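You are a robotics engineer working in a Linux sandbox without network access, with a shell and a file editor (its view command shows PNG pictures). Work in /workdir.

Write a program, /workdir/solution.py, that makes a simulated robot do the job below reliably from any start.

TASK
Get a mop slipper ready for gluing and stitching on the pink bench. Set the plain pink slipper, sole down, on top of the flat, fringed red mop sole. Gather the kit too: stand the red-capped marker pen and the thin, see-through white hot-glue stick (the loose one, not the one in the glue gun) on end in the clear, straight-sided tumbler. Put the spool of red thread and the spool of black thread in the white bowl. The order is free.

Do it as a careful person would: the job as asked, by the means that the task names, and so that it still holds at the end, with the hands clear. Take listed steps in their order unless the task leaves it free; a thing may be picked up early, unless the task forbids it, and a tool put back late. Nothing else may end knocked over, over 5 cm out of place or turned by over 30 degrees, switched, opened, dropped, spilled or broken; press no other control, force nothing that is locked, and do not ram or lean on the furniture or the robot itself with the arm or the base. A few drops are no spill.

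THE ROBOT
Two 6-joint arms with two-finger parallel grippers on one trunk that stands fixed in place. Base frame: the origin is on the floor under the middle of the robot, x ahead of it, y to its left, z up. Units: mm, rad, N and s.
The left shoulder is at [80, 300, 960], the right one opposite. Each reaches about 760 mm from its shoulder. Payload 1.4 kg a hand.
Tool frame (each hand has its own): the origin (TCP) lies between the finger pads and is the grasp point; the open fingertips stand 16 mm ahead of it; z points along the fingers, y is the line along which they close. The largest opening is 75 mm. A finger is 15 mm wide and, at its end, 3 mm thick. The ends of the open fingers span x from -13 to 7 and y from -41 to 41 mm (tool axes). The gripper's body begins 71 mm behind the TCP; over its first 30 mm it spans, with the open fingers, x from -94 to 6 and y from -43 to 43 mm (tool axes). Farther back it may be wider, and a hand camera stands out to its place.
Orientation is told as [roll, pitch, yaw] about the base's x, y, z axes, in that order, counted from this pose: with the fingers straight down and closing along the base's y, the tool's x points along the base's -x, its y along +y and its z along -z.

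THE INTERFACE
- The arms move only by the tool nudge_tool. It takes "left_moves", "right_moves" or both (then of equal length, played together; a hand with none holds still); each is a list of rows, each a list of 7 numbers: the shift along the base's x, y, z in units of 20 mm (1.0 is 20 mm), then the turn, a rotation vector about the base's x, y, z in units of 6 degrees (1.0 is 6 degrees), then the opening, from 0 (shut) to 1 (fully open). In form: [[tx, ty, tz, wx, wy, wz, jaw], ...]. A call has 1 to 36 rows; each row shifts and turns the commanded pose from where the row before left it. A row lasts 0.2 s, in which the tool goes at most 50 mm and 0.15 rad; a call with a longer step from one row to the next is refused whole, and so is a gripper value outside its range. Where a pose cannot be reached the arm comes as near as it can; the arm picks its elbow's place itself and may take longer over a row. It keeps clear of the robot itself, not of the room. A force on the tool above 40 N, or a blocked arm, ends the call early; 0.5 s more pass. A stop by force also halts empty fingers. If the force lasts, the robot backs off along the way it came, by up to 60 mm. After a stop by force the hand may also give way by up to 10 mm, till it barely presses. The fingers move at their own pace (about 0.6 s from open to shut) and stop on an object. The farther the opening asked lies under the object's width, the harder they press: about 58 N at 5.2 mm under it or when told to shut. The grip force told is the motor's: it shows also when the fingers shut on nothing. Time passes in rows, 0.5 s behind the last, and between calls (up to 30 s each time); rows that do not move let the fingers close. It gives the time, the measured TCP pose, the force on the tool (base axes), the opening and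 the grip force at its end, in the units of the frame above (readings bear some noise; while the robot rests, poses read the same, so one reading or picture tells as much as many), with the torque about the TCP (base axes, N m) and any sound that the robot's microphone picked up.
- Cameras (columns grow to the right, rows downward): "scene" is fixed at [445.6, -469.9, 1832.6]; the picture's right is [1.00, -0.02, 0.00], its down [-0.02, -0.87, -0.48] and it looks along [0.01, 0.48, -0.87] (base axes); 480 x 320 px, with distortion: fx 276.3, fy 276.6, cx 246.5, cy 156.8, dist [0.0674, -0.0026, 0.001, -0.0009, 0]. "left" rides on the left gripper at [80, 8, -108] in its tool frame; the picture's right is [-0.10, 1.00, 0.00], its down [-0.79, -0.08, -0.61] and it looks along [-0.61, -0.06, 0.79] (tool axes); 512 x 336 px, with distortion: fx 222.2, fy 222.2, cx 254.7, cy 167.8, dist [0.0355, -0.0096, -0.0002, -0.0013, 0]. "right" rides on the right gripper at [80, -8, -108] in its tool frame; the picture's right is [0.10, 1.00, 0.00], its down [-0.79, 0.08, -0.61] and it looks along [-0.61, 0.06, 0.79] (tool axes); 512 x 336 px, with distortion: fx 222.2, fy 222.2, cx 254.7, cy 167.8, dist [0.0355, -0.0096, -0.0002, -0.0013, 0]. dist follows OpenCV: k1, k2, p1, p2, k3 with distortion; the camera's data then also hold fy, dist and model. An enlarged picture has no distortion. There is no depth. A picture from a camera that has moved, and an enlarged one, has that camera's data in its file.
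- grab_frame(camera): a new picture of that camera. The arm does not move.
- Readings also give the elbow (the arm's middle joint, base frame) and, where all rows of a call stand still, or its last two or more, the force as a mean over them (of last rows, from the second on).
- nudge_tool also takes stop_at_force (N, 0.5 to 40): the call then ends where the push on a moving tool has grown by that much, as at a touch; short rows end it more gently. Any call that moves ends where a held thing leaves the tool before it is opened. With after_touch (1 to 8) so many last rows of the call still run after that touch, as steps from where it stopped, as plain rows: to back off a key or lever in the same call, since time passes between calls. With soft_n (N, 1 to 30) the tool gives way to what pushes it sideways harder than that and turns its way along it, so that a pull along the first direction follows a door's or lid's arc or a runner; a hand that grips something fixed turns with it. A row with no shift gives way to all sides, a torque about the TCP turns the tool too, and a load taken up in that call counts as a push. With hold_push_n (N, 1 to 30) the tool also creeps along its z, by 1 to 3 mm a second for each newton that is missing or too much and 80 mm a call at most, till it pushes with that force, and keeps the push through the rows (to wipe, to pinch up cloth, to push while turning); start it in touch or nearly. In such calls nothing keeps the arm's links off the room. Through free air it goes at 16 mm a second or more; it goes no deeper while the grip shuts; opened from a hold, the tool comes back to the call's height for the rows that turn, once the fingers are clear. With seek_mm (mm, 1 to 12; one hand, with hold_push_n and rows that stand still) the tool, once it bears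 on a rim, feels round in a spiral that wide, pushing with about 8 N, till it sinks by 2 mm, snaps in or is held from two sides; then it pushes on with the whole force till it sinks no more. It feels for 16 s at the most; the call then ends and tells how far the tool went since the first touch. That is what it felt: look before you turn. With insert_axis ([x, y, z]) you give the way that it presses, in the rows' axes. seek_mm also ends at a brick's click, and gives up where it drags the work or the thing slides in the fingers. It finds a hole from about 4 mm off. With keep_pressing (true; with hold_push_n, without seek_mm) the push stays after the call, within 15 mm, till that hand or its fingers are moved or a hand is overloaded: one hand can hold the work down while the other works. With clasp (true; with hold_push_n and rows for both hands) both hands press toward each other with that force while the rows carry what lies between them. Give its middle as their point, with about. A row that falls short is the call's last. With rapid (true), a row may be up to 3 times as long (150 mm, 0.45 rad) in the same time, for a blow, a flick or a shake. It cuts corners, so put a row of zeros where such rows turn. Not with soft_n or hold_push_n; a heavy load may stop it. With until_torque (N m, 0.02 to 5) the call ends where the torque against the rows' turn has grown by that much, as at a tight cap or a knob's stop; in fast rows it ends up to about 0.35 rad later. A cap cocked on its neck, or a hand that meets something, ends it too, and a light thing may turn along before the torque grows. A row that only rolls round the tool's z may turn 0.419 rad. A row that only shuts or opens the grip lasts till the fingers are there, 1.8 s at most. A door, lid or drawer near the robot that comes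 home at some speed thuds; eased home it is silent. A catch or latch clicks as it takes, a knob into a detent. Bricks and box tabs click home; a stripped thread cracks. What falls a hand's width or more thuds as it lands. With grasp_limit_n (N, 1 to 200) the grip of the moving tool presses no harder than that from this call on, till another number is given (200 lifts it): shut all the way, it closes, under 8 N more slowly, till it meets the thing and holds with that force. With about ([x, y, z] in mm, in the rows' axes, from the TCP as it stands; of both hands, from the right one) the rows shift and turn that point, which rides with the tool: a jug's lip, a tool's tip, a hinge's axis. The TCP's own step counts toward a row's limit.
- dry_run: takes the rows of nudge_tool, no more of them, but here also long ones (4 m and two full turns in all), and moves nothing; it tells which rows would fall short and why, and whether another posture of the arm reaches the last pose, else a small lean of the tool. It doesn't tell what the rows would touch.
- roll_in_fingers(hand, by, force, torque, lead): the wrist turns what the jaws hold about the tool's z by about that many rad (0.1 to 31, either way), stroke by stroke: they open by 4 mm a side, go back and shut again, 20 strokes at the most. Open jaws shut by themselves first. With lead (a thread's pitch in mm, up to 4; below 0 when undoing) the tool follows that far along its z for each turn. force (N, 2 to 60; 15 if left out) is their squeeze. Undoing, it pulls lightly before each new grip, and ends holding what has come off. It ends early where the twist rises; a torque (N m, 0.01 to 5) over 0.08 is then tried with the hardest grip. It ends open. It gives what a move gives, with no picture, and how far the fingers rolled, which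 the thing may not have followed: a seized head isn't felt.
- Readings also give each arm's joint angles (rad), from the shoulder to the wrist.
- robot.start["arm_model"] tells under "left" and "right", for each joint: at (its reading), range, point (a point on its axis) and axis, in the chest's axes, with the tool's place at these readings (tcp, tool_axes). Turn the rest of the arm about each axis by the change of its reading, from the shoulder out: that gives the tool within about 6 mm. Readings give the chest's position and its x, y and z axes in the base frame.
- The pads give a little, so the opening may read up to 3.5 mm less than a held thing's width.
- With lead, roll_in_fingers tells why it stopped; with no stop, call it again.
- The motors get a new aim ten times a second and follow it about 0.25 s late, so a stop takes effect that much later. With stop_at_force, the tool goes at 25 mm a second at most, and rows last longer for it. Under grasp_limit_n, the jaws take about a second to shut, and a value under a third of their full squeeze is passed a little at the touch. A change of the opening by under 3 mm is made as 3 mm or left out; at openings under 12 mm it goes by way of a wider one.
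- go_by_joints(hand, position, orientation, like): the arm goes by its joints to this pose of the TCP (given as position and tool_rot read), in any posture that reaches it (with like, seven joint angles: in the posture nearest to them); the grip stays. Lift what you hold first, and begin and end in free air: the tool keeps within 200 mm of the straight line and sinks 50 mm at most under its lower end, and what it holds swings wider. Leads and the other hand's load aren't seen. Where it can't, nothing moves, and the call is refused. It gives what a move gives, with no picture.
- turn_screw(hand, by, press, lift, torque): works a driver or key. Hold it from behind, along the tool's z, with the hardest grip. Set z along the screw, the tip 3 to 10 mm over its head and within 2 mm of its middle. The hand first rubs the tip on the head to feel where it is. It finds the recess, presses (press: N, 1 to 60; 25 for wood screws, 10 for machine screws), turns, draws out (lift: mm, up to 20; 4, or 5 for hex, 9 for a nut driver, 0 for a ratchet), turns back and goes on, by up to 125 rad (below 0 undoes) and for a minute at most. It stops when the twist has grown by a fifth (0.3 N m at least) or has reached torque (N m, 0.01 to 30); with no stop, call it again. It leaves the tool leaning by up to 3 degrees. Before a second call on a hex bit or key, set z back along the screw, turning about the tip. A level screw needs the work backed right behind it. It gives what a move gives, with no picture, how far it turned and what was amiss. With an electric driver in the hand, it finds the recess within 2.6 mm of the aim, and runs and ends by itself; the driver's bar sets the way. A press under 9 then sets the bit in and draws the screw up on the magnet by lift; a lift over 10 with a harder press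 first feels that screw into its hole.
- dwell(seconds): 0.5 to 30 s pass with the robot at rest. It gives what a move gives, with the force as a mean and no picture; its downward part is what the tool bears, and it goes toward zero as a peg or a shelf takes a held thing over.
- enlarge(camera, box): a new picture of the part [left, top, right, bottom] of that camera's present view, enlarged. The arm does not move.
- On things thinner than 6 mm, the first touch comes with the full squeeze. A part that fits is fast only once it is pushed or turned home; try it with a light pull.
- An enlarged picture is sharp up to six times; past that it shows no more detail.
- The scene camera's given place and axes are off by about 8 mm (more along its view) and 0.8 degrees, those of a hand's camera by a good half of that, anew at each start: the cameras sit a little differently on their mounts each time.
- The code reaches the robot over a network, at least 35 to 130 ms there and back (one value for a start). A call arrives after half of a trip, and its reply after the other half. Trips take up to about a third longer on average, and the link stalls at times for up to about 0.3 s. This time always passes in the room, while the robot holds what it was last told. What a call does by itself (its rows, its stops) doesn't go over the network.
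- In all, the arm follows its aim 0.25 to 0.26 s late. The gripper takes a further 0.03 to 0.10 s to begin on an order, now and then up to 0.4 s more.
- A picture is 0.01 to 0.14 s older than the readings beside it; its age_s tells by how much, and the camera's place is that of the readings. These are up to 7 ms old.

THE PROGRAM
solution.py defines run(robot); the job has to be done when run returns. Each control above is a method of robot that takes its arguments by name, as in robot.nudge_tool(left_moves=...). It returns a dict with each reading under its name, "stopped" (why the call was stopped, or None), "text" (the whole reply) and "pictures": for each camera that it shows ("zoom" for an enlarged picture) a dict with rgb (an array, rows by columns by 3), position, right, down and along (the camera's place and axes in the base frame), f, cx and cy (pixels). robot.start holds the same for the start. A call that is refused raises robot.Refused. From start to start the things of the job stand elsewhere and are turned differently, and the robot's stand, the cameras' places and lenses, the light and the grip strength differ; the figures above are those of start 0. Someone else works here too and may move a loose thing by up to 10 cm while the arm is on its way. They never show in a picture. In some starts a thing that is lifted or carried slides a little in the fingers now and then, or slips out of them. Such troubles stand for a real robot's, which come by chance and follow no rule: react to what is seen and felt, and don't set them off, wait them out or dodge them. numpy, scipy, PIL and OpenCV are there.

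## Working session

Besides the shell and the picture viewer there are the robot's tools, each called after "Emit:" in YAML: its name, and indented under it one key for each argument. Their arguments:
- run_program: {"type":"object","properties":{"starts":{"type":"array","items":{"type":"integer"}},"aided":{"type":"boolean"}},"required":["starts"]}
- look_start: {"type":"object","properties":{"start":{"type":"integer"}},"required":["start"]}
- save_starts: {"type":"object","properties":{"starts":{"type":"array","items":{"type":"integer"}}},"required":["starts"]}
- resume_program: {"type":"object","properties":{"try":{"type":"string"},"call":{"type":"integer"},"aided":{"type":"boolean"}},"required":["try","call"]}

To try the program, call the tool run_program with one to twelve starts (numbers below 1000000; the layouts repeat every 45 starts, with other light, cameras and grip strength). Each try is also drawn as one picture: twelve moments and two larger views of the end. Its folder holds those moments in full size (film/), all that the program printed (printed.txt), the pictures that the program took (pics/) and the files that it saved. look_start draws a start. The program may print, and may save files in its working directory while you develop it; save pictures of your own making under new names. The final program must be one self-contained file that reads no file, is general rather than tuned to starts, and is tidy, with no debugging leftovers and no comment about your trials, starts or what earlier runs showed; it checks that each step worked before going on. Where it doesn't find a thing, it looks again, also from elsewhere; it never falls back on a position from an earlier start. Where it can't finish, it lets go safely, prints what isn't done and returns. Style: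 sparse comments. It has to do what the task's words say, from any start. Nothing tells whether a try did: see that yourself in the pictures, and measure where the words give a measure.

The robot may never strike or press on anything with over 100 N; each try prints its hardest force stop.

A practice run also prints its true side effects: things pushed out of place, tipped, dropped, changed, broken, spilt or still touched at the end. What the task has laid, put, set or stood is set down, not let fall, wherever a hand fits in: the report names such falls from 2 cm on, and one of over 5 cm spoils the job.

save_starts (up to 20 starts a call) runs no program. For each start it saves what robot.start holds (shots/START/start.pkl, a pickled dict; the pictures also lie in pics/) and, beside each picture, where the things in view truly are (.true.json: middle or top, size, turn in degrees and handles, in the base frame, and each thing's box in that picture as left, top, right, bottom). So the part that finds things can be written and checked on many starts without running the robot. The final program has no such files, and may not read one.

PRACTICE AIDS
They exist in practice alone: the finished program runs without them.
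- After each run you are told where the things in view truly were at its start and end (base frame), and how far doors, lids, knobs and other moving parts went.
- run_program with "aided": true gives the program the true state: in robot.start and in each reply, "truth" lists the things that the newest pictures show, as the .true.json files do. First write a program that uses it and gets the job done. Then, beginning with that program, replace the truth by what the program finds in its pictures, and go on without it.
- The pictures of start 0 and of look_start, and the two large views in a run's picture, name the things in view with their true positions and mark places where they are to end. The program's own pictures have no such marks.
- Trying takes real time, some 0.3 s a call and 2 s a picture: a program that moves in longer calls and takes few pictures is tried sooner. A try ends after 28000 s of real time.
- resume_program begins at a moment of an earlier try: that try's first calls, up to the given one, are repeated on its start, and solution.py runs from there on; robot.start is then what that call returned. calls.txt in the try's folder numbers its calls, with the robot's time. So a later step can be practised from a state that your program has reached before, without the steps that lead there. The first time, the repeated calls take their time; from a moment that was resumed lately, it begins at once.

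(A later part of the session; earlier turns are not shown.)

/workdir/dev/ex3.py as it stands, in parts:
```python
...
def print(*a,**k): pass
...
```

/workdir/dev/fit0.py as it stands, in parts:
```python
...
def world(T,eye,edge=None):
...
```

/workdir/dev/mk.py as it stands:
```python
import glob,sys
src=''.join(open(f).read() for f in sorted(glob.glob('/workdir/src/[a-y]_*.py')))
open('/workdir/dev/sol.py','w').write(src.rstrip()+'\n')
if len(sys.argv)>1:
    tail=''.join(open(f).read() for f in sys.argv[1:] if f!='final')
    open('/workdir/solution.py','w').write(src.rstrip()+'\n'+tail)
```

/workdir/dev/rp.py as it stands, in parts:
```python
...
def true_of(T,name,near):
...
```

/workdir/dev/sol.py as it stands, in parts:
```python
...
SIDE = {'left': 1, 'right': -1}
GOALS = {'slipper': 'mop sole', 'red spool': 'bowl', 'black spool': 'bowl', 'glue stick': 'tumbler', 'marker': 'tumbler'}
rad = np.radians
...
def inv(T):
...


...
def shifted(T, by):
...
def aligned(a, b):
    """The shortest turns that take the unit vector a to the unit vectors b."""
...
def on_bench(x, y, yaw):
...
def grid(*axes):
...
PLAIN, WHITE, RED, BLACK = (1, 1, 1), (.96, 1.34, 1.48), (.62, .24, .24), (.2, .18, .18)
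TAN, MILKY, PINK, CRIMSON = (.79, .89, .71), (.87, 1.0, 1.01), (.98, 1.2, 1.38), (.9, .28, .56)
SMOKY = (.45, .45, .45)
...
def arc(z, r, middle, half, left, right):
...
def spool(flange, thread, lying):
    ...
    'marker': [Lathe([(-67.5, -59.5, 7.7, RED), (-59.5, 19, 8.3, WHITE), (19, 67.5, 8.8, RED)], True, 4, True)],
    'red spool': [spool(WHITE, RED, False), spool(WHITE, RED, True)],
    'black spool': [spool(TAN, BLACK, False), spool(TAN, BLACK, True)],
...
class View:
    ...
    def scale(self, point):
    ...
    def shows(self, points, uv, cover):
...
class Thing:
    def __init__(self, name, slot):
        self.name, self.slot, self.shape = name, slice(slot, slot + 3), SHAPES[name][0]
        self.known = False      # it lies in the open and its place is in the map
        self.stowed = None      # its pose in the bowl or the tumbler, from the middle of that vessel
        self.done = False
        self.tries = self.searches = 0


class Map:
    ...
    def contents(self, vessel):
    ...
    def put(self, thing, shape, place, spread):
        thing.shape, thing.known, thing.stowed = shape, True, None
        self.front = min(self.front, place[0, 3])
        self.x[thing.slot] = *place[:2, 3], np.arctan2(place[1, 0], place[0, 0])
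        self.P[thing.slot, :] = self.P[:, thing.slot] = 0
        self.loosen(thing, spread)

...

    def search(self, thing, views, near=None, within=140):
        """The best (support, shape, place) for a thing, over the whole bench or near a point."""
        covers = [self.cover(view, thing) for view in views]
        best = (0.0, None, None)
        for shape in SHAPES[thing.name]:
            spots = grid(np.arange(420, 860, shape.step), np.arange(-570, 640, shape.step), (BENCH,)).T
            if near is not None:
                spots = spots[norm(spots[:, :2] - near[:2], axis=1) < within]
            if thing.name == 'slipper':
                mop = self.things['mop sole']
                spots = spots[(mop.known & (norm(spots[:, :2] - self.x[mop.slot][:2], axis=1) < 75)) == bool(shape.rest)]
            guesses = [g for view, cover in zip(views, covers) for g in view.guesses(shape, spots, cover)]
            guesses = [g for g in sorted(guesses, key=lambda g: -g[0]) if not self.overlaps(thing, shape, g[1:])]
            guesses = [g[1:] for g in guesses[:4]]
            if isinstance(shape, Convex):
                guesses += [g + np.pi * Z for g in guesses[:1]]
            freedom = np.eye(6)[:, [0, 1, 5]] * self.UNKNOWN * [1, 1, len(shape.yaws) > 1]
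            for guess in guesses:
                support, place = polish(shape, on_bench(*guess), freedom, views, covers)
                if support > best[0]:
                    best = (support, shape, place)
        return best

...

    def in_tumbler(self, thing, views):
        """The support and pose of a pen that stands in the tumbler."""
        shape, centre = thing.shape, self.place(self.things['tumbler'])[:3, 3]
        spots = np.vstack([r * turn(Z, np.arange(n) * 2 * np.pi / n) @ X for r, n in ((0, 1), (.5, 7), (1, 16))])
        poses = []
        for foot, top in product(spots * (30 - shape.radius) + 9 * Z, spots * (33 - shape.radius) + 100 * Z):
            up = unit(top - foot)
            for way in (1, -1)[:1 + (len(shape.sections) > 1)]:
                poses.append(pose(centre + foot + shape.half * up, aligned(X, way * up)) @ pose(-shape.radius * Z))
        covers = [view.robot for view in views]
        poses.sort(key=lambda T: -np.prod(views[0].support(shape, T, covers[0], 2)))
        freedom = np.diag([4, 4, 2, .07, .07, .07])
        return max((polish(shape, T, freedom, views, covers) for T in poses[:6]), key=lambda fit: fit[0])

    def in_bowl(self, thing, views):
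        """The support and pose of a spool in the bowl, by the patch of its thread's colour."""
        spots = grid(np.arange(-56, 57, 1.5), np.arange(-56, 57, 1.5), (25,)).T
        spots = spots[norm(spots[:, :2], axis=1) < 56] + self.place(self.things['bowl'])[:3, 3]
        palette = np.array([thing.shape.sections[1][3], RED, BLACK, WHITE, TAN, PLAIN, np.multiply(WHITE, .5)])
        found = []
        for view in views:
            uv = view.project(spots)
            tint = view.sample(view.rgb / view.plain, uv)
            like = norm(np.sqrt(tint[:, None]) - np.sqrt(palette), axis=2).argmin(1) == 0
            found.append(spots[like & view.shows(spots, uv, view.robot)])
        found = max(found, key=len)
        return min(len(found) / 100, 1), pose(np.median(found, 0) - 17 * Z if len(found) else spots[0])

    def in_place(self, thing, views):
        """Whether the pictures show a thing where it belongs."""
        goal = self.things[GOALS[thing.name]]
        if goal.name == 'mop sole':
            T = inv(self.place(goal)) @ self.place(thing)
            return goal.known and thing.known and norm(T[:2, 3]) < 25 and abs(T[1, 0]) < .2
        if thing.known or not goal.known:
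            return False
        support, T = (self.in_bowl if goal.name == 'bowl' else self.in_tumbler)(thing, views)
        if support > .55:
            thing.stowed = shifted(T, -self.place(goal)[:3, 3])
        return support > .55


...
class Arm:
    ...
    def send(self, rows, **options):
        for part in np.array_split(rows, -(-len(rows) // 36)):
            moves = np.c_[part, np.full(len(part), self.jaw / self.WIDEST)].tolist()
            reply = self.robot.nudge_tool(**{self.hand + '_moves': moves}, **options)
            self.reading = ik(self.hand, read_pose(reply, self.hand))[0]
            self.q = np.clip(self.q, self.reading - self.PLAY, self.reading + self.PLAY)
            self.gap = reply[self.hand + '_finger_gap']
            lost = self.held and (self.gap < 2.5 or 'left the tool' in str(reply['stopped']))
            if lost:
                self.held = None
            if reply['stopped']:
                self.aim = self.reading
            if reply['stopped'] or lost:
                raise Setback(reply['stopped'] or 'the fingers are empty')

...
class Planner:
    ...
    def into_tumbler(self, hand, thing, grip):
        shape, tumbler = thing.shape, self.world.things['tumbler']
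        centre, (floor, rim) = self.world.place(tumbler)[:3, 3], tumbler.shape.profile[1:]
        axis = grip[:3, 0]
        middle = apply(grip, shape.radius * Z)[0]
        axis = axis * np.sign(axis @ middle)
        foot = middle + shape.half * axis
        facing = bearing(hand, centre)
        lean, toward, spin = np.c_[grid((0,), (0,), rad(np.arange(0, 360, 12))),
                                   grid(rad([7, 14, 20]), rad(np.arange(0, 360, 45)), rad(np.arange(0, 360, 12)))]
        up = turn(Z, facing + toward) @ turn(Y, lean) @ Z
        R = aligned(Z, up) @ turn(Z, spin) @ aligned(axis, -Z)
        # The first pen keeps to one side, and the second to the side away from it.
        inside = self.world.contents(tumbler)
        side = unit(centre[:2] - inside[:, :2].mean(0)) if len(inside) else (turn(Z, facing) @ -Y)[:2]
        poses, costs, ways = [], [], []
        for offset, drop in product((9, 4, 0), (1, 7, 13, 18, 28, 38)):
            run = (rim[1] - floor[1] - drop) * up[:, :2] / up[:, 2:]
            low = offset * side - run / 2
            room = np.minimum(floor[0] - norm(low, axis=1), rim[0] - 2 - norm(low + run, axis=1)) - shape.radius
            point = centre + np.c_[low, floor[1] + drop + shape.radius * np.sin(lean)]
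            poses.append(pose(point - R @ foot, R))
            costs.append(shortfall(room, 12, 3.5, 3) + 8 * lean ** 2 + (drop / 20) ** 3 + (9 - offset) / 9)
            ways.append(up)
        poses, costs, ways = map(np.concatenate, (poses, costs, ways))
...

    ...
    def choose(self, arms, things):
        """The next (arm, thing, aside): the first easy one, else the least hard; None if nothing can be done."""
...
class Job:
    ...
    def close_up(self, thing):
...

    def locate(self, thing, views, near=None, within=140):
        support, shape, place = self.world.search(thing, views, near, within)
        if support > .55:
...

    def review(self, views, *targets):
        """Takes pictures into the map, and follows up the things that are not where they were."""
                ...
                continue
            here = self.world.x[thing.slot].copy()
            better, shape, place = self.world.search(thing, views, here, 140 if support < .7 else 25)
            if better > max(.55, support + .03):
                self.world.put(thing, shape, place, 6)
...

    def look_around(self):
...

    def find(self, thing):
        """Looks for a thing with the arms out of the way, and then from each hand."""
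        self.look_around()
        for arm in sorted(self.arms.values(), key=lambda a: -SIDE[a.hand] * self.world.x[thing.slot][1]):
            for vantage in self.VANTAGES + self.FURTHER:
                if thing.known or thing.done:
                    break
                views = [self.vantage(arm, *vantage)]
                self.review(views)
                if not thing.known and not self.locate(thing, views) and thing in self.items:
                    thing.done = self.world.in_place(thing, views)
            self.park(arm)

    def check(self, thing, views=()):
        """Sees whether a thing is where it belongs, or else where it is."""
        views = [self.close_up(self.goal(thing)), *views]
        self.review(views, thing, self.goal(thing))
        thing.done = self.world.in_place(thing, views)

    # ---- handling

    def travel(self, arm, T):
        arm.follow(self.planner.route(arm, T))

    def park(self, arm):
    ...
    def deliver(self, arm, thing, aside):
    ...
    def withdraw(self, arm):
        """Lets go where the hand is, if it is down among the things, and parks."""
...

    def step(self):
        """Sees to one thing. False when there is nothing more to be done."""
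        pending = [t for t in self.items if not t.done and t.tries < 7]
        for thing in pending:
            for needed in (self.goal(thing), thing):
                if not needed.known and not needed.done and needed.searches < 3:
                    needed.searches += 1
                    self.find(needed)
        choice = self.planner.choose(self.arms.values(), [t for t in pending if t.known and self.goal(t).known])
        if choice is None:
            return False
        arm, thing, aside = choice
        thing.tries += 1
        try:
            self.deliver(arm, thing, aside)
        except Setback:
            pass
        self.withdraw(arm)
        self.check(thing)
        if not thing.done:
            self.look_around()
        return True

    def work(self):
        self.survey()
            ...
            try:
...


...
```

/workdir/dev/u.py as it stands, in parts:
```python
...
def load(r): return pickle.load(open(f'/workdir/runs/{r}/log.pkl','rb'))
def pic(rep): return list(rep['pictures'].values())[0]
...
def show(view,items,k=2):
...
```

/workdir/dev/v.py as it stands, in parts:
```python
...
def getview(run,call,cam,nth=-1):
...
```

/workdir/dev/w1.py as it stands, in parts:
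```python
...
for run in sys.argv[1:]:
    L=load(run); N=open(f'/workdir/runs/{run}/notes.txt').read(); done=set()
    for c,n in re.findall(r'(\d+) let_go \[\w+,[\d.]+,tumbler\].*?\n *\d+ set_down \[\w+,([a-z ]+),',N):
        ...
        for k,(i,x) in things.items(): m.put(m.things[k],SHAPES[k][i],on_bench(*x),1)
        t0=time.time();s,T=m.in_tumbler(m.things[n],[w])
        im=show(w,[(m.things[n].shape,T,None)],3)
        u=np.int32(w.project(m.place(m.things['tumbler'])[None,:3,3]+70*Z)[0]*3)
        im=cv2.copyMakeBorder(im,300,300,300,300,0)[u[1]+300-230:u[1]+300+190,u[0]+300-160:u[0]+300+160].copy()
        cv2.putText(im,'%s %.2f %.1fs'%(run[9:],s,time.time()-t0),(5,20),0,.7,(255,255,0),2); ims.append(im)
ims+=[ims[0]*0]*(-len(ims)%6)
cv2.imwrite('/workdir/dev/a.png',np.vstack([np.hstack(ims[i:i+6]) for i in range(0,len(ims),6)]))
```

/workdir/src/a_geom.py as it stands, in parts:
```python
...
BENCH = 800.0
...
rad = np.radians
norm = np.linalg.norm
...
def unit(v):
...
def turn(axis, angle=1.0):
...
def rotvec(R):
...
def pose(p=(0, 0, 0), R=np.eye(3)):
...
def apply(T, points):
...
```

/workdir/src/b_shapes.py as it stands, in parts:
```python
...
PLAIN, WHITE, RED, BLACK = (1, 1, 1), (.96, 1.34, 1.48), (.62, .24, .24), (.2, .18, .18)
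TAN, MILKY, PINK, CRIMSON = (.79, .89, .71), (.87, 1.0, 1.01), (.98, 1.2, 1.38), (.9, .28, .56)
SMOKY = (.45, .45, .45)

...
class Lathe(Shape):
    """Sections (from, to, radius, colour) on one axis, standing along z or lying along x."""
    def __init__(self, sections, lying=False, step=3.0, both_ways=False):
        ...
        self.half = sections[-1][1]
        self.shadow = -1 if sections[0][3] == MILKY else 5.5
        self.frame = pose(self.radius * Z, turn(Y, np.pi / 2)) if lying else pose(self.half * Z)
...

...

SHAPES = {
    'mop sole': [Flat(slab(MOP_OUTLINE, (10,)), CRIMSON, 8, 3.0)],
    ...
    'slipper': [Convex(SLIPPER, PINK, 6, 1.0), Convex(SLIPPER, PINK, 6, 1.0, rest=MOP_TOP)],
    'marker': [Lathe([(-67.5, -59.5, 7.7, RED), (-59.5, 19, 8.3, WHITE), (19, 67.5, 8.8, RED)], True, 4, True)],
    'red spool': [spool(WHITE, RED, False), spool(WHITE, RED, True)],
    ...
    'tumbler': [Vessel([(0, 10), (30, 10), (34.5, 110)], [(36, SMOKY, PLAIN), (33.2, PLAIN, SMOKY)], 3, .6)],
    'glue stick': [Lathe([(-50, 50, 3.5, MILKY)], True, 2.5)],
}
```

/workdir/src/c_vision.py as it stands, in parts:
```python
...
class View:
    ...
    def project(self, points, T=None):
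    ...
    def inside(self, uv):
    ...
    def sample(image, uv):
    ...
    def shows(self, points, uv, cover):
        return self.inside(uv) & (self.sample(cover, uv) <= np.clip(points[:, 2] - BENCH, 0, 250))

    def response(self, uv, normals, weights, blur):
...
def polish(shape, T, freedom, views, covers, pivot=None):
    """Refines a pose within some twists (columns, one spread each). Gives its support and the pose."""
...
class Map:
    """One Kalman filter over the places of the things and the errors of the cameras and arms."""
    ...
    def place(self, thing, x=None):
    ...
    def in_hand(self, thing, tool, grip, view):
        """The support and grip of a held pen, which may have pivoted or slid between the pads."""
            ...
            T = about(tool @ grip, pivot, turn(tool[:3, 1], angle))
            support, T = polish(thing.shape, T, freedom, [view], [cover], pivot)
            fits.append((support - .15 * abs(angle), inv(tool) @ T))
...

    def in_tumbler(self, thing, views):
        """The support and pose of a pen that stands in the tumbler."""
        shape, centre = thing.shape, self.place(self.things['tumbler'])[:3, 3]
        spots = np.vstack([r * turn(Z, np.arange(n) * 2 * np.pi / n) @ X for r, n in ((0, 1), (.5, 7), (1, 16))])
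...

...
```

```bash
cd /workdir; cat > dev/ed.py <<'E'
import re
A,B,C,D,J=['/workdir/src/'+f for f in('a_geom.py','b_shapes.py','c_vision.py','d_arm.py','e_job.py')]
def sub(f,a,b):
    s=open(f).read(); assert s.count(a)==1,(f,s.count(a),a); open(f,'w').write(s.replace(a,b))
def cut(f,start,end,new):
    s=open(f).read(); i=s.index(start); j=s.index(end,i+1) if end else len(s); open(f,'w').write(s[:i]+new+s[j:])
E
cd dev; python3 - <<'E'
from ed import *
sub(B,"SMOKY = (.45, .45, .45)","SMOKY, GREY, OLIVE = (.45, .45, .45), (.76, .92, .95), (.79, .82, .76)")
sub(B,"self.shadow = -1 if sections[0][3] == MILKY else 5.5","self.shadow = 5.5 if self.radius > 5 else -1")
sub(B,'''SHAPES = {''','''def marker(barrel):
    return Lathe([(-67.5, -59.5, 7.7, RED), (-59.5, 19, 8.3, barrel), (19, 67.5, 8.8, RED)], True, 4, True)


def stick(colour):
    return Lathe([(-50, 50, 3.5, colour)], True, 2.5)


SHAPES = {''')
sub(B,"'marker': [Lathe([(-67.5, -59.5, 7.7, RED), (-59.5, 19, 8.3, WHITE), (19, 67.5, 8.8, RED)], True, 4, True)],","'marker': [marker(WHITE)],")
sub(B,"""    'glue stick': [Lathe([(-50, 50, 3.5, MILKY)], True, 2.5)],
}
""","""    'glue stick': [stick(MILKY)],
}
# On end, a pen catches less light.
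ON_END = {'marker': marker(GREY), 'glue stick': stick(OLIVE)}
""")
sub(C,"polish(thing.shape, T, freedom, [view], [cover], pivot)","polish(ON_END[thing.name], T, freedom, [view], [cover], pivot)")
sub(C,"shape, centre = thing.shape, self.place(self.things['tumbler'])[:3, 3]","shape, centre = ON_END[thing.name], self.place(self.things['tumbler'])[:3, 3]")
sub(C,'''        return self.inside(uv) & (self.sample(cover, uv) <= np.clip(points[:, 2] - BENCH, 0, 250))
''','''        against_bench = unit(self.pose[:3, 3] - points)[:, 2] > .15
        return self.inside(uv) & against_bench & (self.sample(cover, uv) <= np.clip(points[:, 2] - BENCH, 0, 250))
''')
sub('w1.py',"[(m.things[n].shape,T,None)]","[(ON_END[n],T,None)]")
E
python3 mk.py; python3 w1.py $(ls ../runs | grep ^014); cp a.png b.png
cat > w2.py <<'E'
"""replay in_hand"""
from u import *
from v import getview
from rp import true_of
ims=[]
for run in sys.argv[1:]:
    L=load(run)
    for c,n,tool,grip,r,eye,mask in pickle.load(open(f'/workdir/runs/{run}/hand.pkl','rb')):
        w,things,rep=getview(run,c,'s'); w.robot=mask; w.pose=eye
        m=Map(L[0][2]); t0=time.time()
        s,g=m.in_hand(m.things[n],tool,grip,w); T=tool@g
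        im=show(w,[(ON_END[n],T,mask*(mask==255))],3)
        mid=apply(T,ON_END[n].radius*Z)[0]; t=true_of(rep.get('truth',[]),n,mid)
        if t:
            ax=turn(Z,rad(t['yaw']))@turn(Y,-rad(t['tilt']))@X
            foot=lambda c,a:c-a*np.sign(a[2])*ON_END[n].half
            T0=tool@grip
            print(run,n[:2],'%.2f'%s,'turn %.0f'%np.degrees(norm(rotvec(g[:3,:3]@grip[:3,:3].T))),'mid err',mid-t['centre'],'was',apply(T0,ON_END[n].radius*Z)[0]-t['centre'],'tilt %.0f true %s'%(np.degrees(np.arcsin(abs(T[2,0]))),t['tilt']),'tumbler err',things['tumbler'][1][:2]-true_of(rep['truth'],'tumbler',mid)['centre'][:2] if true_of(rep['truth'],'tumbler',mid) else '')
        u=np.int32(w.project(mid[None]-20*Z)[0]*3)
        im=cv2.copyMakeBorder(im,300,300,300,300,0)[u[1]+300-190:u[1]+300+190,u[0]+300-160:u[0]+300+160].copy()
        cv2.putText(im,'%s %.2f %.1fs'%(run[9:],s,time.time()-t0),(5,20),0,.7,(255,255,0),2); ims.append(im)
ims+=[ims[0]*0]*(-len(ims)%6)
cv2.imwrite('/workdir/dev/a.png',np.vstack([np.hstack(ims[i:i+6]) for i in range(0,len(ims),6)]))
E
python3 w2.py $(ls ../runs | grep ^014)
```

```text
014_start12 gl 0.55 turn 1 mid err [-1.61  1.1  -1.62] was [-2.03 -0.44 -1.88] tilt 74 true 77 tumbler err [-1.83  0.76]
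014_start12 ma 0.74 turn 1 mid err [-1.49  1.27 -2.91] was [ 1.67 -1.01 -4.59] tilt 89 true 90 tumbler err [-1.71  0.62]
014_start12 ma 0.63 turn 2 mid err [-1.74  0.45 -2.64] was [-2.08 -0.69 -2.84] tilt 88 true 91 tumbler err [-1.86  0.63]
014_start2 gl 0.39 turn 1 mid err [ 0.23  1.72 -0.62] was [-0.27  0.65 -0.48] tilt 82 true 85 tumbler err [0.13 1.48]
014_start2 ma 0.78 turn 2 mid err [1.15 1.65 0.2 ] was [ 0.73  1.89 -0.7 ] tilt 83 true 93 tumbler err [-0.23  1.46]
014_start3 gl 0.66 turn 1 mid err [-2.53 -1.69 -6.11] was [-0.42 -2.36 -6.38] tilt 83 true 84 tumbler err [-2.09 -2.29]
014_start3 ma 0.79 turn 0 mid err [-3.05 -2.09 -1.1 ] was [ 0.44 -2.54 -2.81] tilt 89 true 91 tumbler err [-2.08 -2.36]
014_start4 gl 0.85 turn 1 mid err [0.86 0.65 1.86] was [-0.87  1.79  2.07] tilt 84 true 84 tumbler err [ 0.14 -1.34]
014_start4 ma 0.81 turn 1 mid err [-0.16 -2.39 -2.75] was [ 1.8  -3.32 -2.55] tilt 84 true 94 tumbler err [ 0.06 -0.66]
014_start7 gl 0.78 turn 0 mid err [ 0.37  2.47 -1.71] was [ 0.39  1.2  -2.3 ] tilt 83 true 83 tumbler err [0.98 1.31]
014_start7 ma 0.73 turn 1 mid err [2.11 1.56 1.28] was [ 1.76 -0.61  0.56] tilt 84 true 86 tumbler err [0.91 1.51]
014_start9 gl 0.80 turn 1 mid err [ 0.46  1.05 -4.24] was [ 1.38  2.74 -5.62] tilt 88 true 89 tumbler err [-1.75  4.53]
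014_start9 ma 0.77 turn 1 mid err [-0.54  0.46 -1.41] was [-0.75  2.73 -2.84] tilt 90 true 90 tumbler err [-1.43  4.3 ]
```

View /workdir/dev/b.png

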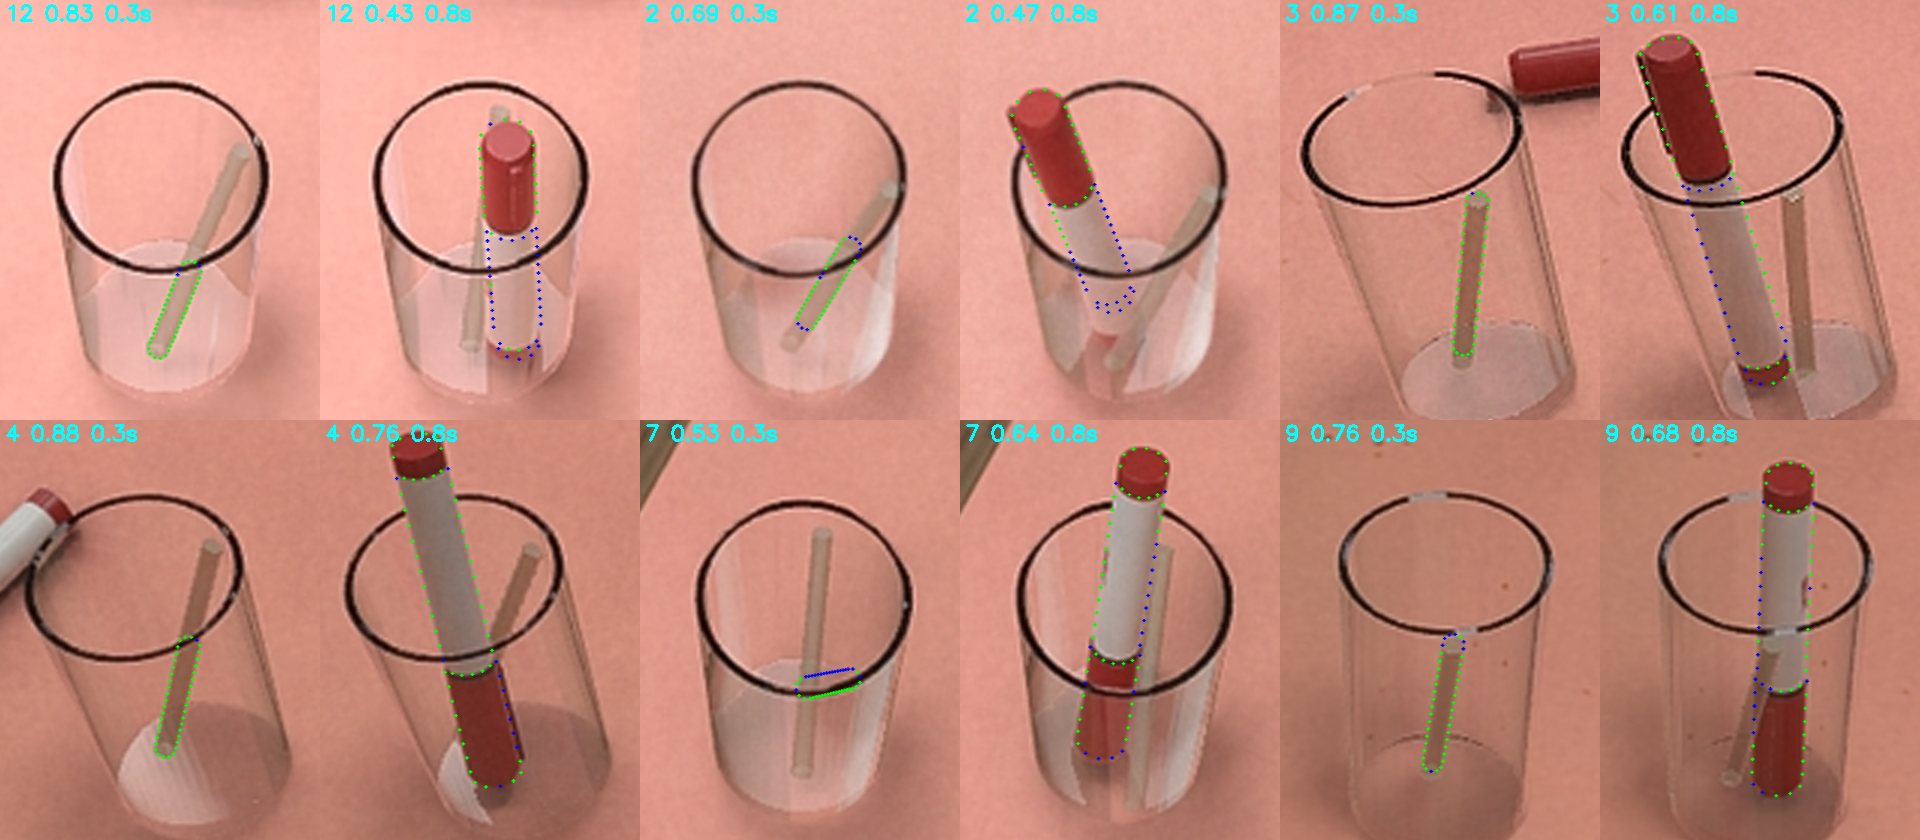

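View /workdir/dev/a.png

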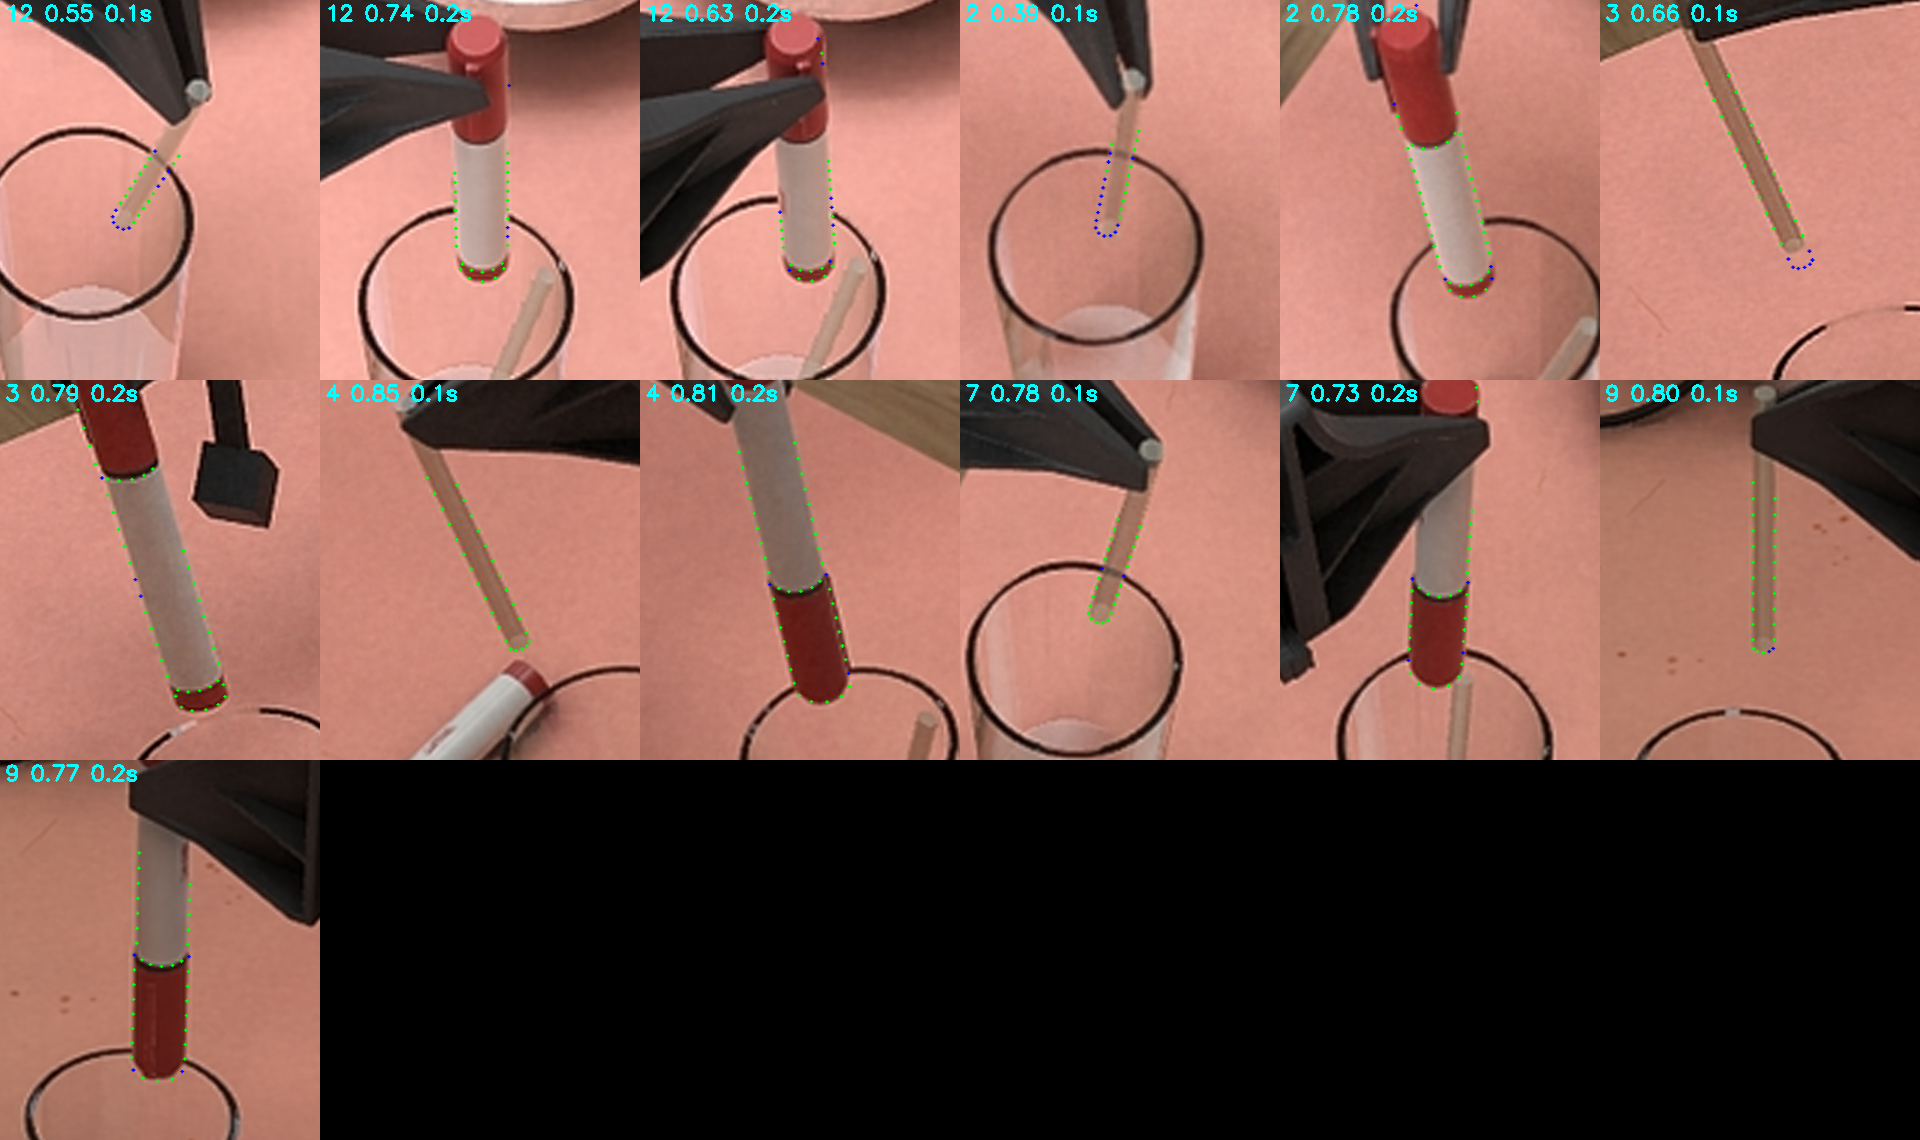

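```bash
cd /workdir; for r in 2 3 4 9; do echo == $r; grep -E "search \[(glue|marker)" runs/014_start$r/notes.txt | sed -e 's/  */ /g; s/\[ /[/g' | cut -c1-110 | awk 'NR<=9'; done; cat runs/01[14]*/notes.txt | awk '$1<30 && /search/ && !/,(25|140)\]/ || ($1<30 && /search/ && /None,140/)' | sed -E 's/.*search \[([a-z ]+).*-> \[([0-9.]+).*/\1 \2/' | sort | awk '{n=$1$2; if(NF==2)n=$1; a[n]=a[n]" "$NF} END{for(k in a)print k,a[k]}'; python3 dev/v.py 014_start4 179s; cp dev/a.png dev/b.png; cd dev; python3 - <<'E'
from u import *
L=load('014_start4')
ims=[pic(L[i][2])['rgb'] for i in range(171,179)]
cv2.imwrite('a.png',np.vstack([np.hstack(ims[:4]),np.hstack(ims[4:])])[:,:,::-1])
E
```

```text
== 2
 14 search [marker,None,140] -> [0.89,lying,[624.2 -424.7 800. ]] 
 14 search [glue stick,None,140] -> [0.91,lying,[544. -166.8 800. ]] 
 20 search [glue stick,[541. -157.3 1.6],140] -> [0.66,lying,[542.7 -171.2 800. ]] 
135 search [glue stick,[540.3 -170.4 1.6],140] -> [0.72,lying,[540.2 -161.1 800. ]] 
140 search [glue stick,[539.8 -161. 1.6],25] -> [0.85,lying,[539.8 -160.8 800. ]] 
161 search [marker,[616.8 -415.7 2.5],25] -> [0.70,lying,[616.7 -415.7 800. ]] 
166 search [marker,[616.7 -415.7 2.5],140] -> [0.58,lying,[616.5 -415.7 800. ]] 
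194 search [marker,None,140] -> [0.34,lying,[848.8 384.1 800. ]] 
202 search [marker,None,140] -> [0.34,lying,[848.8 384. 800. ]] 
== 3
 14 search [marker,None,140] -> [0.82,lying,[511.9 -333.4 800. ]] 
 14 search [glue stick,None,140] -> [0.98,lying,[588.4 -210.2 800. ]] 
147 search [glue stick,[601.7 -183.6 1.9],25] -> [0.92,lying,[600.6 -179.3 800. ]] 
173 search [glue stick,None,140] -> [0.59,lying,[447.4 618.3 800. ]] 
177 search [marker,[528.2 -299.5 -0.5],25] -> [0.78,lying,[528.2 -299.5 800. ]] 
183 search [marker,[528.3 -299.5 -0.5],25] -> [0.74,lying,[528.4 -299.6 800. ]] 
216 search [marker,None,140] -> [0.35,lying,[859.1 -271. 800. ]] 
224 search [marker,None,140] -> [0.34,lying,[858.7 -262. 800. ]] 
226 search [marker,None,140] -> [0.00,None,None] 
== 4
 14 search [marker,None,140] -> [0.90,lying,[651.7 -353.3 800. ]] 
 14 search [glue stick,None,140] -> [0.97,lying,[507.6 -237.7 800. ]] 
142 search [glue stick,[501.4 -208.1 0. ],25] -> [0.92,lying,[505.2 -208. 800. ]] 
179 search [glue stick,None,140] -> [0.60,lying,[452.7 439.6 800. ]] 
183 search [glue stick,[453.1 439.5 1.6],140] -> [0.19,lying,[453.1 439.5 800. ]] 
189 search [glue stick,[453. 439.7 1.6],140] -> [0.46,lying,[420.3 522.5 800. ]] 
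200 search [glue stick,None,140] -> [0.60,lying,[452.2 439.6 800. ]] 
203 search [glue stick,[452.7 439.6 1.6],140] -> [0.22,lying,[453.3 514.3 800. ]] 
210 search [glue stick,[452.6 439.8 1.6],140] -> [0.27,lying,[453.7 578.5 800. ]] 
== 9
 14 search [marker,None,140] -> [0.88,lying,[535.2 -344.9 800. ]] 
 14 search [glue stick,None,140] -> [0.85,lying,[522.4 -18.6 800. ]] 
113 search [glue stick,[534.9 -36.3 2. ],25] -> [0.92,lying,[536.7 -40.8 800. ]] 
117 search [glue stick,[534.9 -36.3 2. ],25] -> [0.87,lying,[538.7 -45.7 800. ]] 
147 search [glue stick,None,140] -> [0.53,lying,[484.3 348.3 800. ]] 
155 search [glue stick,None,140] -> [0.52,lying,[486.7 -411.6 800. ]] 
157 search [glue stick,None,140] -> [0.72,lying,[810. 212.5 800. ]] 
174 search [glue stick,[810. 212.5 0.3],140] -> [0.00,None,None] 
182 search [glue stick,None,140] -> [0.51,lying,[486.9 -412.1 800. ]] 
tumbler  0.66 0.66 0.74 0.76 0.76 0.80 0.80 0.80 0.87 0.92 0.94 0.95 0.97 0.97 0.97 0.97 0.98 0.98
slipper  0.67 0.69 0.69 0.79 0.79 0.88 0.93 0.95 0.96 0.96 0.96 0.97 0.97 0.97 0.97 0.97 0.98 0.98
blackspool  0.86 0.87 0.89 0.89 0.89 0.89 0.90 0.90 0.90 0.90 0.90 0.91 0.91 0.93 0.93 0.94 0.94 0.95
redspool  0.79 0.81 0.81 0.81 0.81 0.81 0.84 0.88 0.93 0.93 0.93 0.93 0.95 0.95 0.95 0.95 0.98 0.98
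marker  0.57 0.82 0.83 0.84 0.84 0.85 0.87 0.87 0.88 0.88 0.88 0.89 0.90 0.90 0.91 0.91 0.91 0.91
mopsole  0.73 0.82 0.86 0.87 0.87 0.90 0.90 0.91 0.91 0.95 0.95 0.95 0.95 0.95 0.96 0.96 0.96 0.97
gluestick  0.46 0.67 0.85 0.88 0.88 0.89 0.91 0.92 0.94 0.95 0.95 0.97 0.97 0.97 0.97 0.97 0.97 0.98 0.98 0.98 0.98
bowl  0.22 0.60 0.64 0.64 0.74 0.74 0.89 0.91 0.92 0.92 0.94 0.94 0.97 0.97 0.97 0.97 0.98 0.98 0.98
```

View /workdir/dev/a.png

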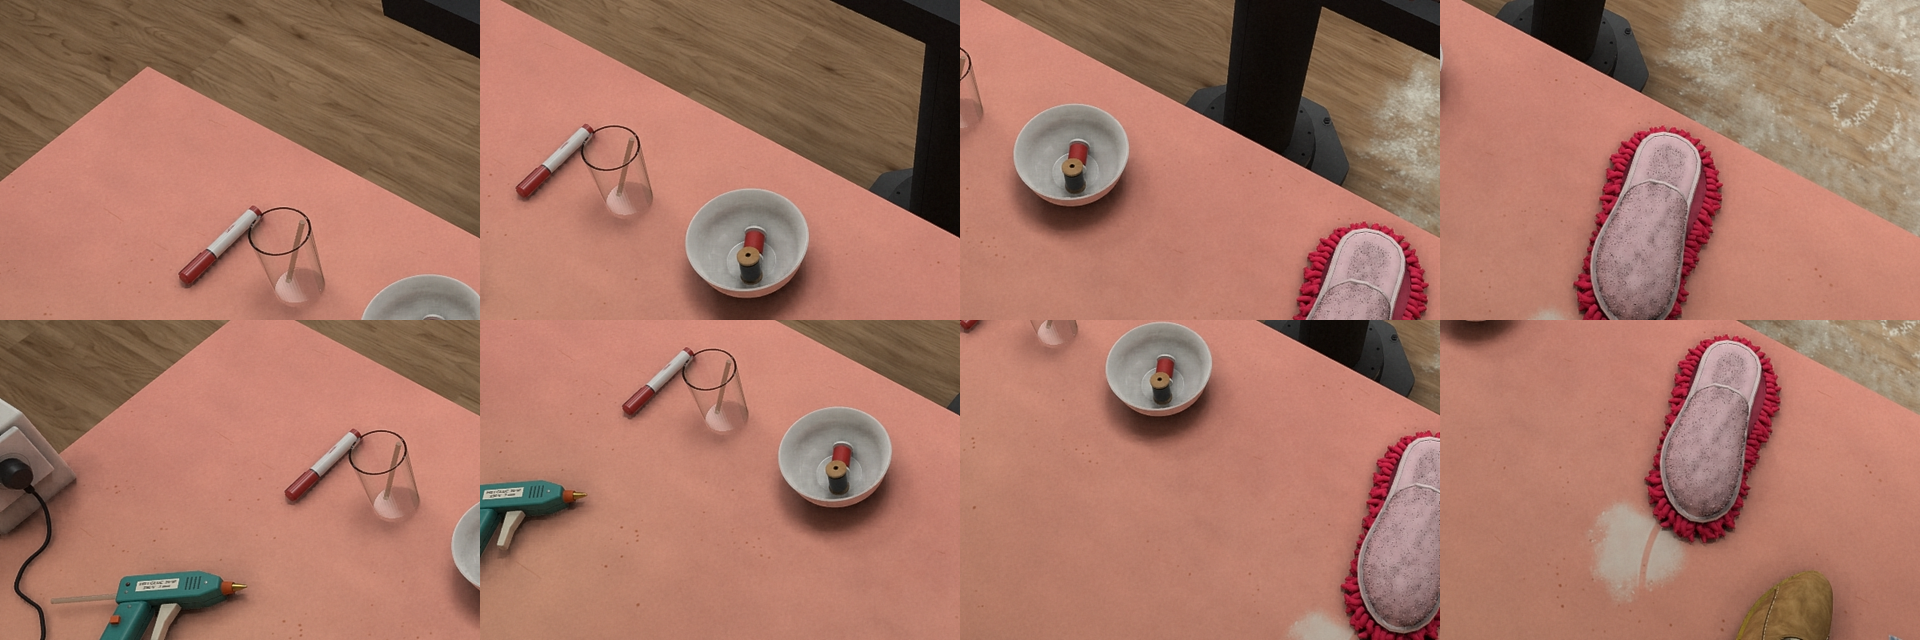

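```bash
cd /workdir/dev; python3 - <<'E'
from ed import *
sub(B,"SMOKY, GREY, OLIVE = (.45, .45, .45), (.76, .92, .95), (.79, .82, .76)","SMOKY, PALE, OLIVE = (.45, .45, .45), (.82, 1.03, 1.09), (.83, .88, .81)")
cut(B,"def marker(barrel)","def stick","")
sub(B,"'marker': [marker(WHITE)],","'marker': [Lathe([(-67.5, -59.5, 7.7, RED), (-59.5, 19, 8.3, PALE), (19, 67.5, 8.8, RED)], True, 4, True)],")
sub(B,"[spool(WHITE, RED, False), spool(WHITE, RED, True)]","[spool(PALE, RED, False), spool(PALE, RED, True)]")
sub(B,"""# On end, a pen catches less light.
ON_END = {'marker': marker(GREY), 'glue stick': stick(OLIVE)}""","""# On end, the stick catches less light.
ON_END = {'marker': SHAPES['marker'][0], 'glue stick': stick(OLIVE)}""")
cut(C,"    def in_tumbler(","    def in_bowl(",'''    def in_tumbler(self, thing, view):
        """The support and pose of a pen that stands in the tumbler."""
        shape, centre = ON_END[thing.name], self.place(self.things['tumbler'])[:3, 3]
        # The rim is left out, and so is the marker's lower half, which reflections hide.
        cover = np.maximum(view.robot, 60 * (thing.name == 'marker'))
        rim = view.project(arc(110, 34.5, 0, np.pi, PLAIN, SMOKY)[0] + centre)
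        cv2.polylines(cover, [np.int32(rim.round())], True, 255, int(5 * view.scale(centre)) + 1)
        spots = np.vstack([r * turn(Z, np.arange(n) * 2 * np.pi / n) @ X for r, n in ((0, 1), (.5, 7), (1, 20))])
        poses = []
        for foot, top in product(spots * (30 - shape.radius) + 9 * Z, spots * (33 - shape.radius) + 100 * Z):
            up = unit(top - foot)
            for way in (1, -1)[:1 + (len(shape.sections) > 1)]:
                poses.append(pose(centre + foot + shape.half * up, aligned(X, way * up)) @ pose(-shape.radius * Z))

        def extent(T):
            return np.sqrt(norm(np.diff(view.project(apply(T, np.array([X, -X]))), axis=0)))

        poses.sort(key=lambda T: -np.prod(view.support(shape, T, cover, 2)) * extent(T))
        fits = [polish(shape, T, np.diag([3, 3, 1, .04, .04, .04]), [view], [cover]) for T in poses[:8]]
        return max(fits, key=lambda fit: fit[0] * extent(fit[1]))

''')
cut(C,"    def in_bowl(","    def in_place(",'''    def in_bowl(self, thing, view):
        """The support and pose of a spool in the bowl, by the patch of its thread's colour."""
        spots = grid(np.arange(-56, 57, 1.5), np.arange(-56, 57, 1.5), (25,)).T
        spots = spots[norm(spots[:, :2], axis=1) < 56] + self.place(self.things['bowl'])[:3, 3]
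        palette = np.array([thing.shape.sections[1][3], RED, BLACK, WHITE, PALE, TAN, PLAIN, SMOKY, (.6, .5, .35)])
        uv = view.project(spots)
        tint = view.sample(view.rgb / view.plain, uv)
        like = norm(np.sqrt(tint[:, None]) - np.sqrt(palette), axis=2).argmin(1) == 0
        found = spots[like & view.shows(spots, uv, view.robot)]
        return min(len(found) / 100, 1), pose(np.median(found if len(found) else spots, 0) - 17 * Z)

''')
cut(C,"    def in_place(",None,'''    def in_place(self, thing, view):
        """Whether a thing is seen where it belongs."""
        goal = self.things[GOALS[thing.name]]
        if goal.name == 'mop sole':
            T = inv(self.place(goal)) @ self.place(thing)
            return goal.known and thing.known and norm(T[:2, 3]) < 25 and abs(T[1, 0]) < .2
        if thing.known or not goal.known:
            return False
        support, T = (self.in_bowl if goal.name == 'bowl' else self.in_tumbler)(thing, view)
        if support < (.65 if thing.stowed is None else .4):
            return False
        thing.stowed = shifted(T, -self.place(goal)[:3, 3])
        return True
''')
sub(C,"thing.shape, thing.known, thing.stowed = shape, True, None","thing.shape, thing.known, thing.stowed, thing.searches = shape, True, None, 0")
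sub(C,'''    def search(self, thing, views, near=None, within=140):
        """The best (support, shape, place) for a thing, over the whole bench or near a point."""
''','''    def search(self, thing, views, within):
        """The best (support, shape, place) for a thing within some distance of its last place."""
''')
sub(C,'''            if near is not None:
                spots = spots[norm(spots[:, :2] - near[:2], axis=1) < within]
''','''            spots = spots[norm(spots[:, :2] - self.x[thing.slot][:2], axis=1) < within]
''')
cut(J,"    def locate(","    def review(",'''    def locate(self, thing, views):
        """Searches round a thing's last place, and all over the bench once that has failed."""
        near = self.world.x[thing.slot].any() and (thing.searches < 2 or thing.stowed is not None)
        support, shape, place = self.world.search(thing, views, 280 if near else np.inf)
        if support > thing.proof:
            self.world.put(thing, shape, place, 8)

''')
sub(J,'''            here = self.world.x[thing.slot].copy()
            better, shape, place = self.world.search(thing, views, here, 140 if support < .7 else 25)
            if better > max(.55, support + .03):''','''            better, shape, place = self.world.search(thing, views, 140 if support < .7 else 25)
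            if better > max(thing.proof, support + .03):''')
sub(C,'''        self.known = False ''','''        self.proof = .68 if name == 'glue stick' else .55   # the support that a sighting needs
        self.known = False ''')
cut(J,"    def find(","    # ---- handling",'''    def find(self, thing):
        """Looks for a thing with the arms out of the way, and then from each hand."""
        thing.searches += 1
        self.look_around()
        for arm in sorted(self.arms.values(), key=lambda a: -SIDE[a.hand] * self.world.x[thing.slot][1]):
            for vantage in self.VANTAGES + self.FURTHER:
                if thing.known or thing.done:
                    break
                view = self.vantage(arm, *vantage)
                self.review([view])
                self.locate(thing, [view])
                thing.done = thing in self.items and self.world.in_place(thing, view)
            self.park(arm)

    def check(self, thing):
        """Sees whether a thing is where it belongs, or else where it is."""
        if not thing.known and thing.stowed is None:
            self.look_around()
        view = self.close_up(self.goal(thing))
        self.review([view], thing, self.goal(thing))
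        thing.done = self.world.in_place(thing, view)

''')
cut(J,"    def step(","    def work(",'''    def step(self):
        """Sees to one thing. False when nothing more can be done."""
        pending = [t for t in self.items if not t.done and t.tries < 7]
        wanted = [w for t in pending for w in (self.goal(t), t)]
        for thing in wanted:
            if not thing.known and not thing.done and not thing.searches:
                self.find(thing)
        choice = self.planner.choose(self.arms.values(), [t for t in pending if t.known and self.goal(t).known])
        if choice is None:
            missing = [t for t in wanted if not t.known and not t.done and t.searches < 2]
            for thing in missing[:1]:
                self.find(thing)
            return bool(missing)
        arm, thing, aside = choice
        thing.tries += 1
        try:
            self.deliver(arm, thing, aside)
        except Setback:
            pass
        self.withdraw(arm)
        self.check(thing)
        return True

''')
sub(D,'''            if lost:
                self.held = None
''','''            if lost:
                self.world.x[self.held.slot][:2] = self.tool[:2, 3]
                self.held = None
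''')
sub(D,'''        # The first pen keeps to one side, and the second to the side away from it.
        inside = self.world.contents(tumbler)
        side = unit(centre[:2] - inside[:, :2].mean(0)) if len(inside) else (turn(Z, facing) @ -Y)[:2]
''','''        # The first pen keeps to one side, and the second to where there is most room.
        sides = (turn(Z, facing + rad(np.arange(0, 360, 20))) @ -Y)[:, :2]
        inside = self.world.contents(tumbler)
        side = sides[cKDTree(inside[:, :2]).query(centre[:2] + 14 * sides)[0].argmax() if len(inside) else 0]
''')
sub('w1.py',"m.in_tumbler(m.things[n],[w])","m.in_tumbler(m.things[n],w)")
E
python3 mk.py; python3 w1.py $(ls ../runs | grep ^014)
cat > w3.py <<'E'
"""in_bowl / in_tumbler supports on all scene close-ups, with presence from truth"""
from u import *
from v import getview
import re
for run in sys.argv[1:]:
    L=load(run); N=open(f'/workdir/runs/{run}/notes.txt').read(); o=run
    for c in sorted(set(map(int,re.findall(r'(\d+) in_(?:bowl|tumbler)',N)))):
        try: w,things,r=getview(run,c,'s')
        except IndexError: continue
        m=Map(L[0][2])
        for k,(i,x) in things.items(): m.put(m.things[k],SHAPES[k][i],on_bench(*x),1)
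        if re.search(r'\n *%d in_bowl'%c,N): o+=' B'+''.join('%s%.2f'%('-+'[n not in things],m.in_bowl(m.things[n],w)[0]) for n in('red spool','black spool'))
        else: o+=' T'+''.join('%s%.2f'%('-+'[n not in things],m.in_tumbler(m.things[n],w)[0]) for n in('glue stick','marker'))
    print(o)
E
python3 w3.py $(ls ../runs | grep ^014)
```

```text
014_start12 B-0.01+0.82 T+0.83-0.21 B+1.00+1.00 T+0.41+0.66
014_start2 B+0.76-0.00 B+1.00+1.00 T+0.68-0.27 T+0.63+0.53 T+0.62+0.52
014_start3 B+1.00-0.45 B+1.00+1.00 T+0.86-0.08 T-0.88+0.67 T+0.88+0.69
014_start4 B+1.00-0.08 B+1.00+1.00 T+0.88-0.13 T+0.88-0.13 T+0.88-0.12 T-0.59+0.68
014_start7 B-0.00+1.00 T+0.87-0.18 B+0.01+1.00 B+0.00+1.00 T+0.87+0.17 B+0.00+1.00 T+0.62+0.52 B+0.00+1.00 B+0.00+1.00 B+0.00+1.00 B+0.00+1.00
014_start9 B-0.02+1.00 T+0.84-0.06 B+0.00+1.00 B+0.00+1.00 T+0.62+0.66 B+0.00+1.00 B+0.00+1.00 B+1.00+1.00
```

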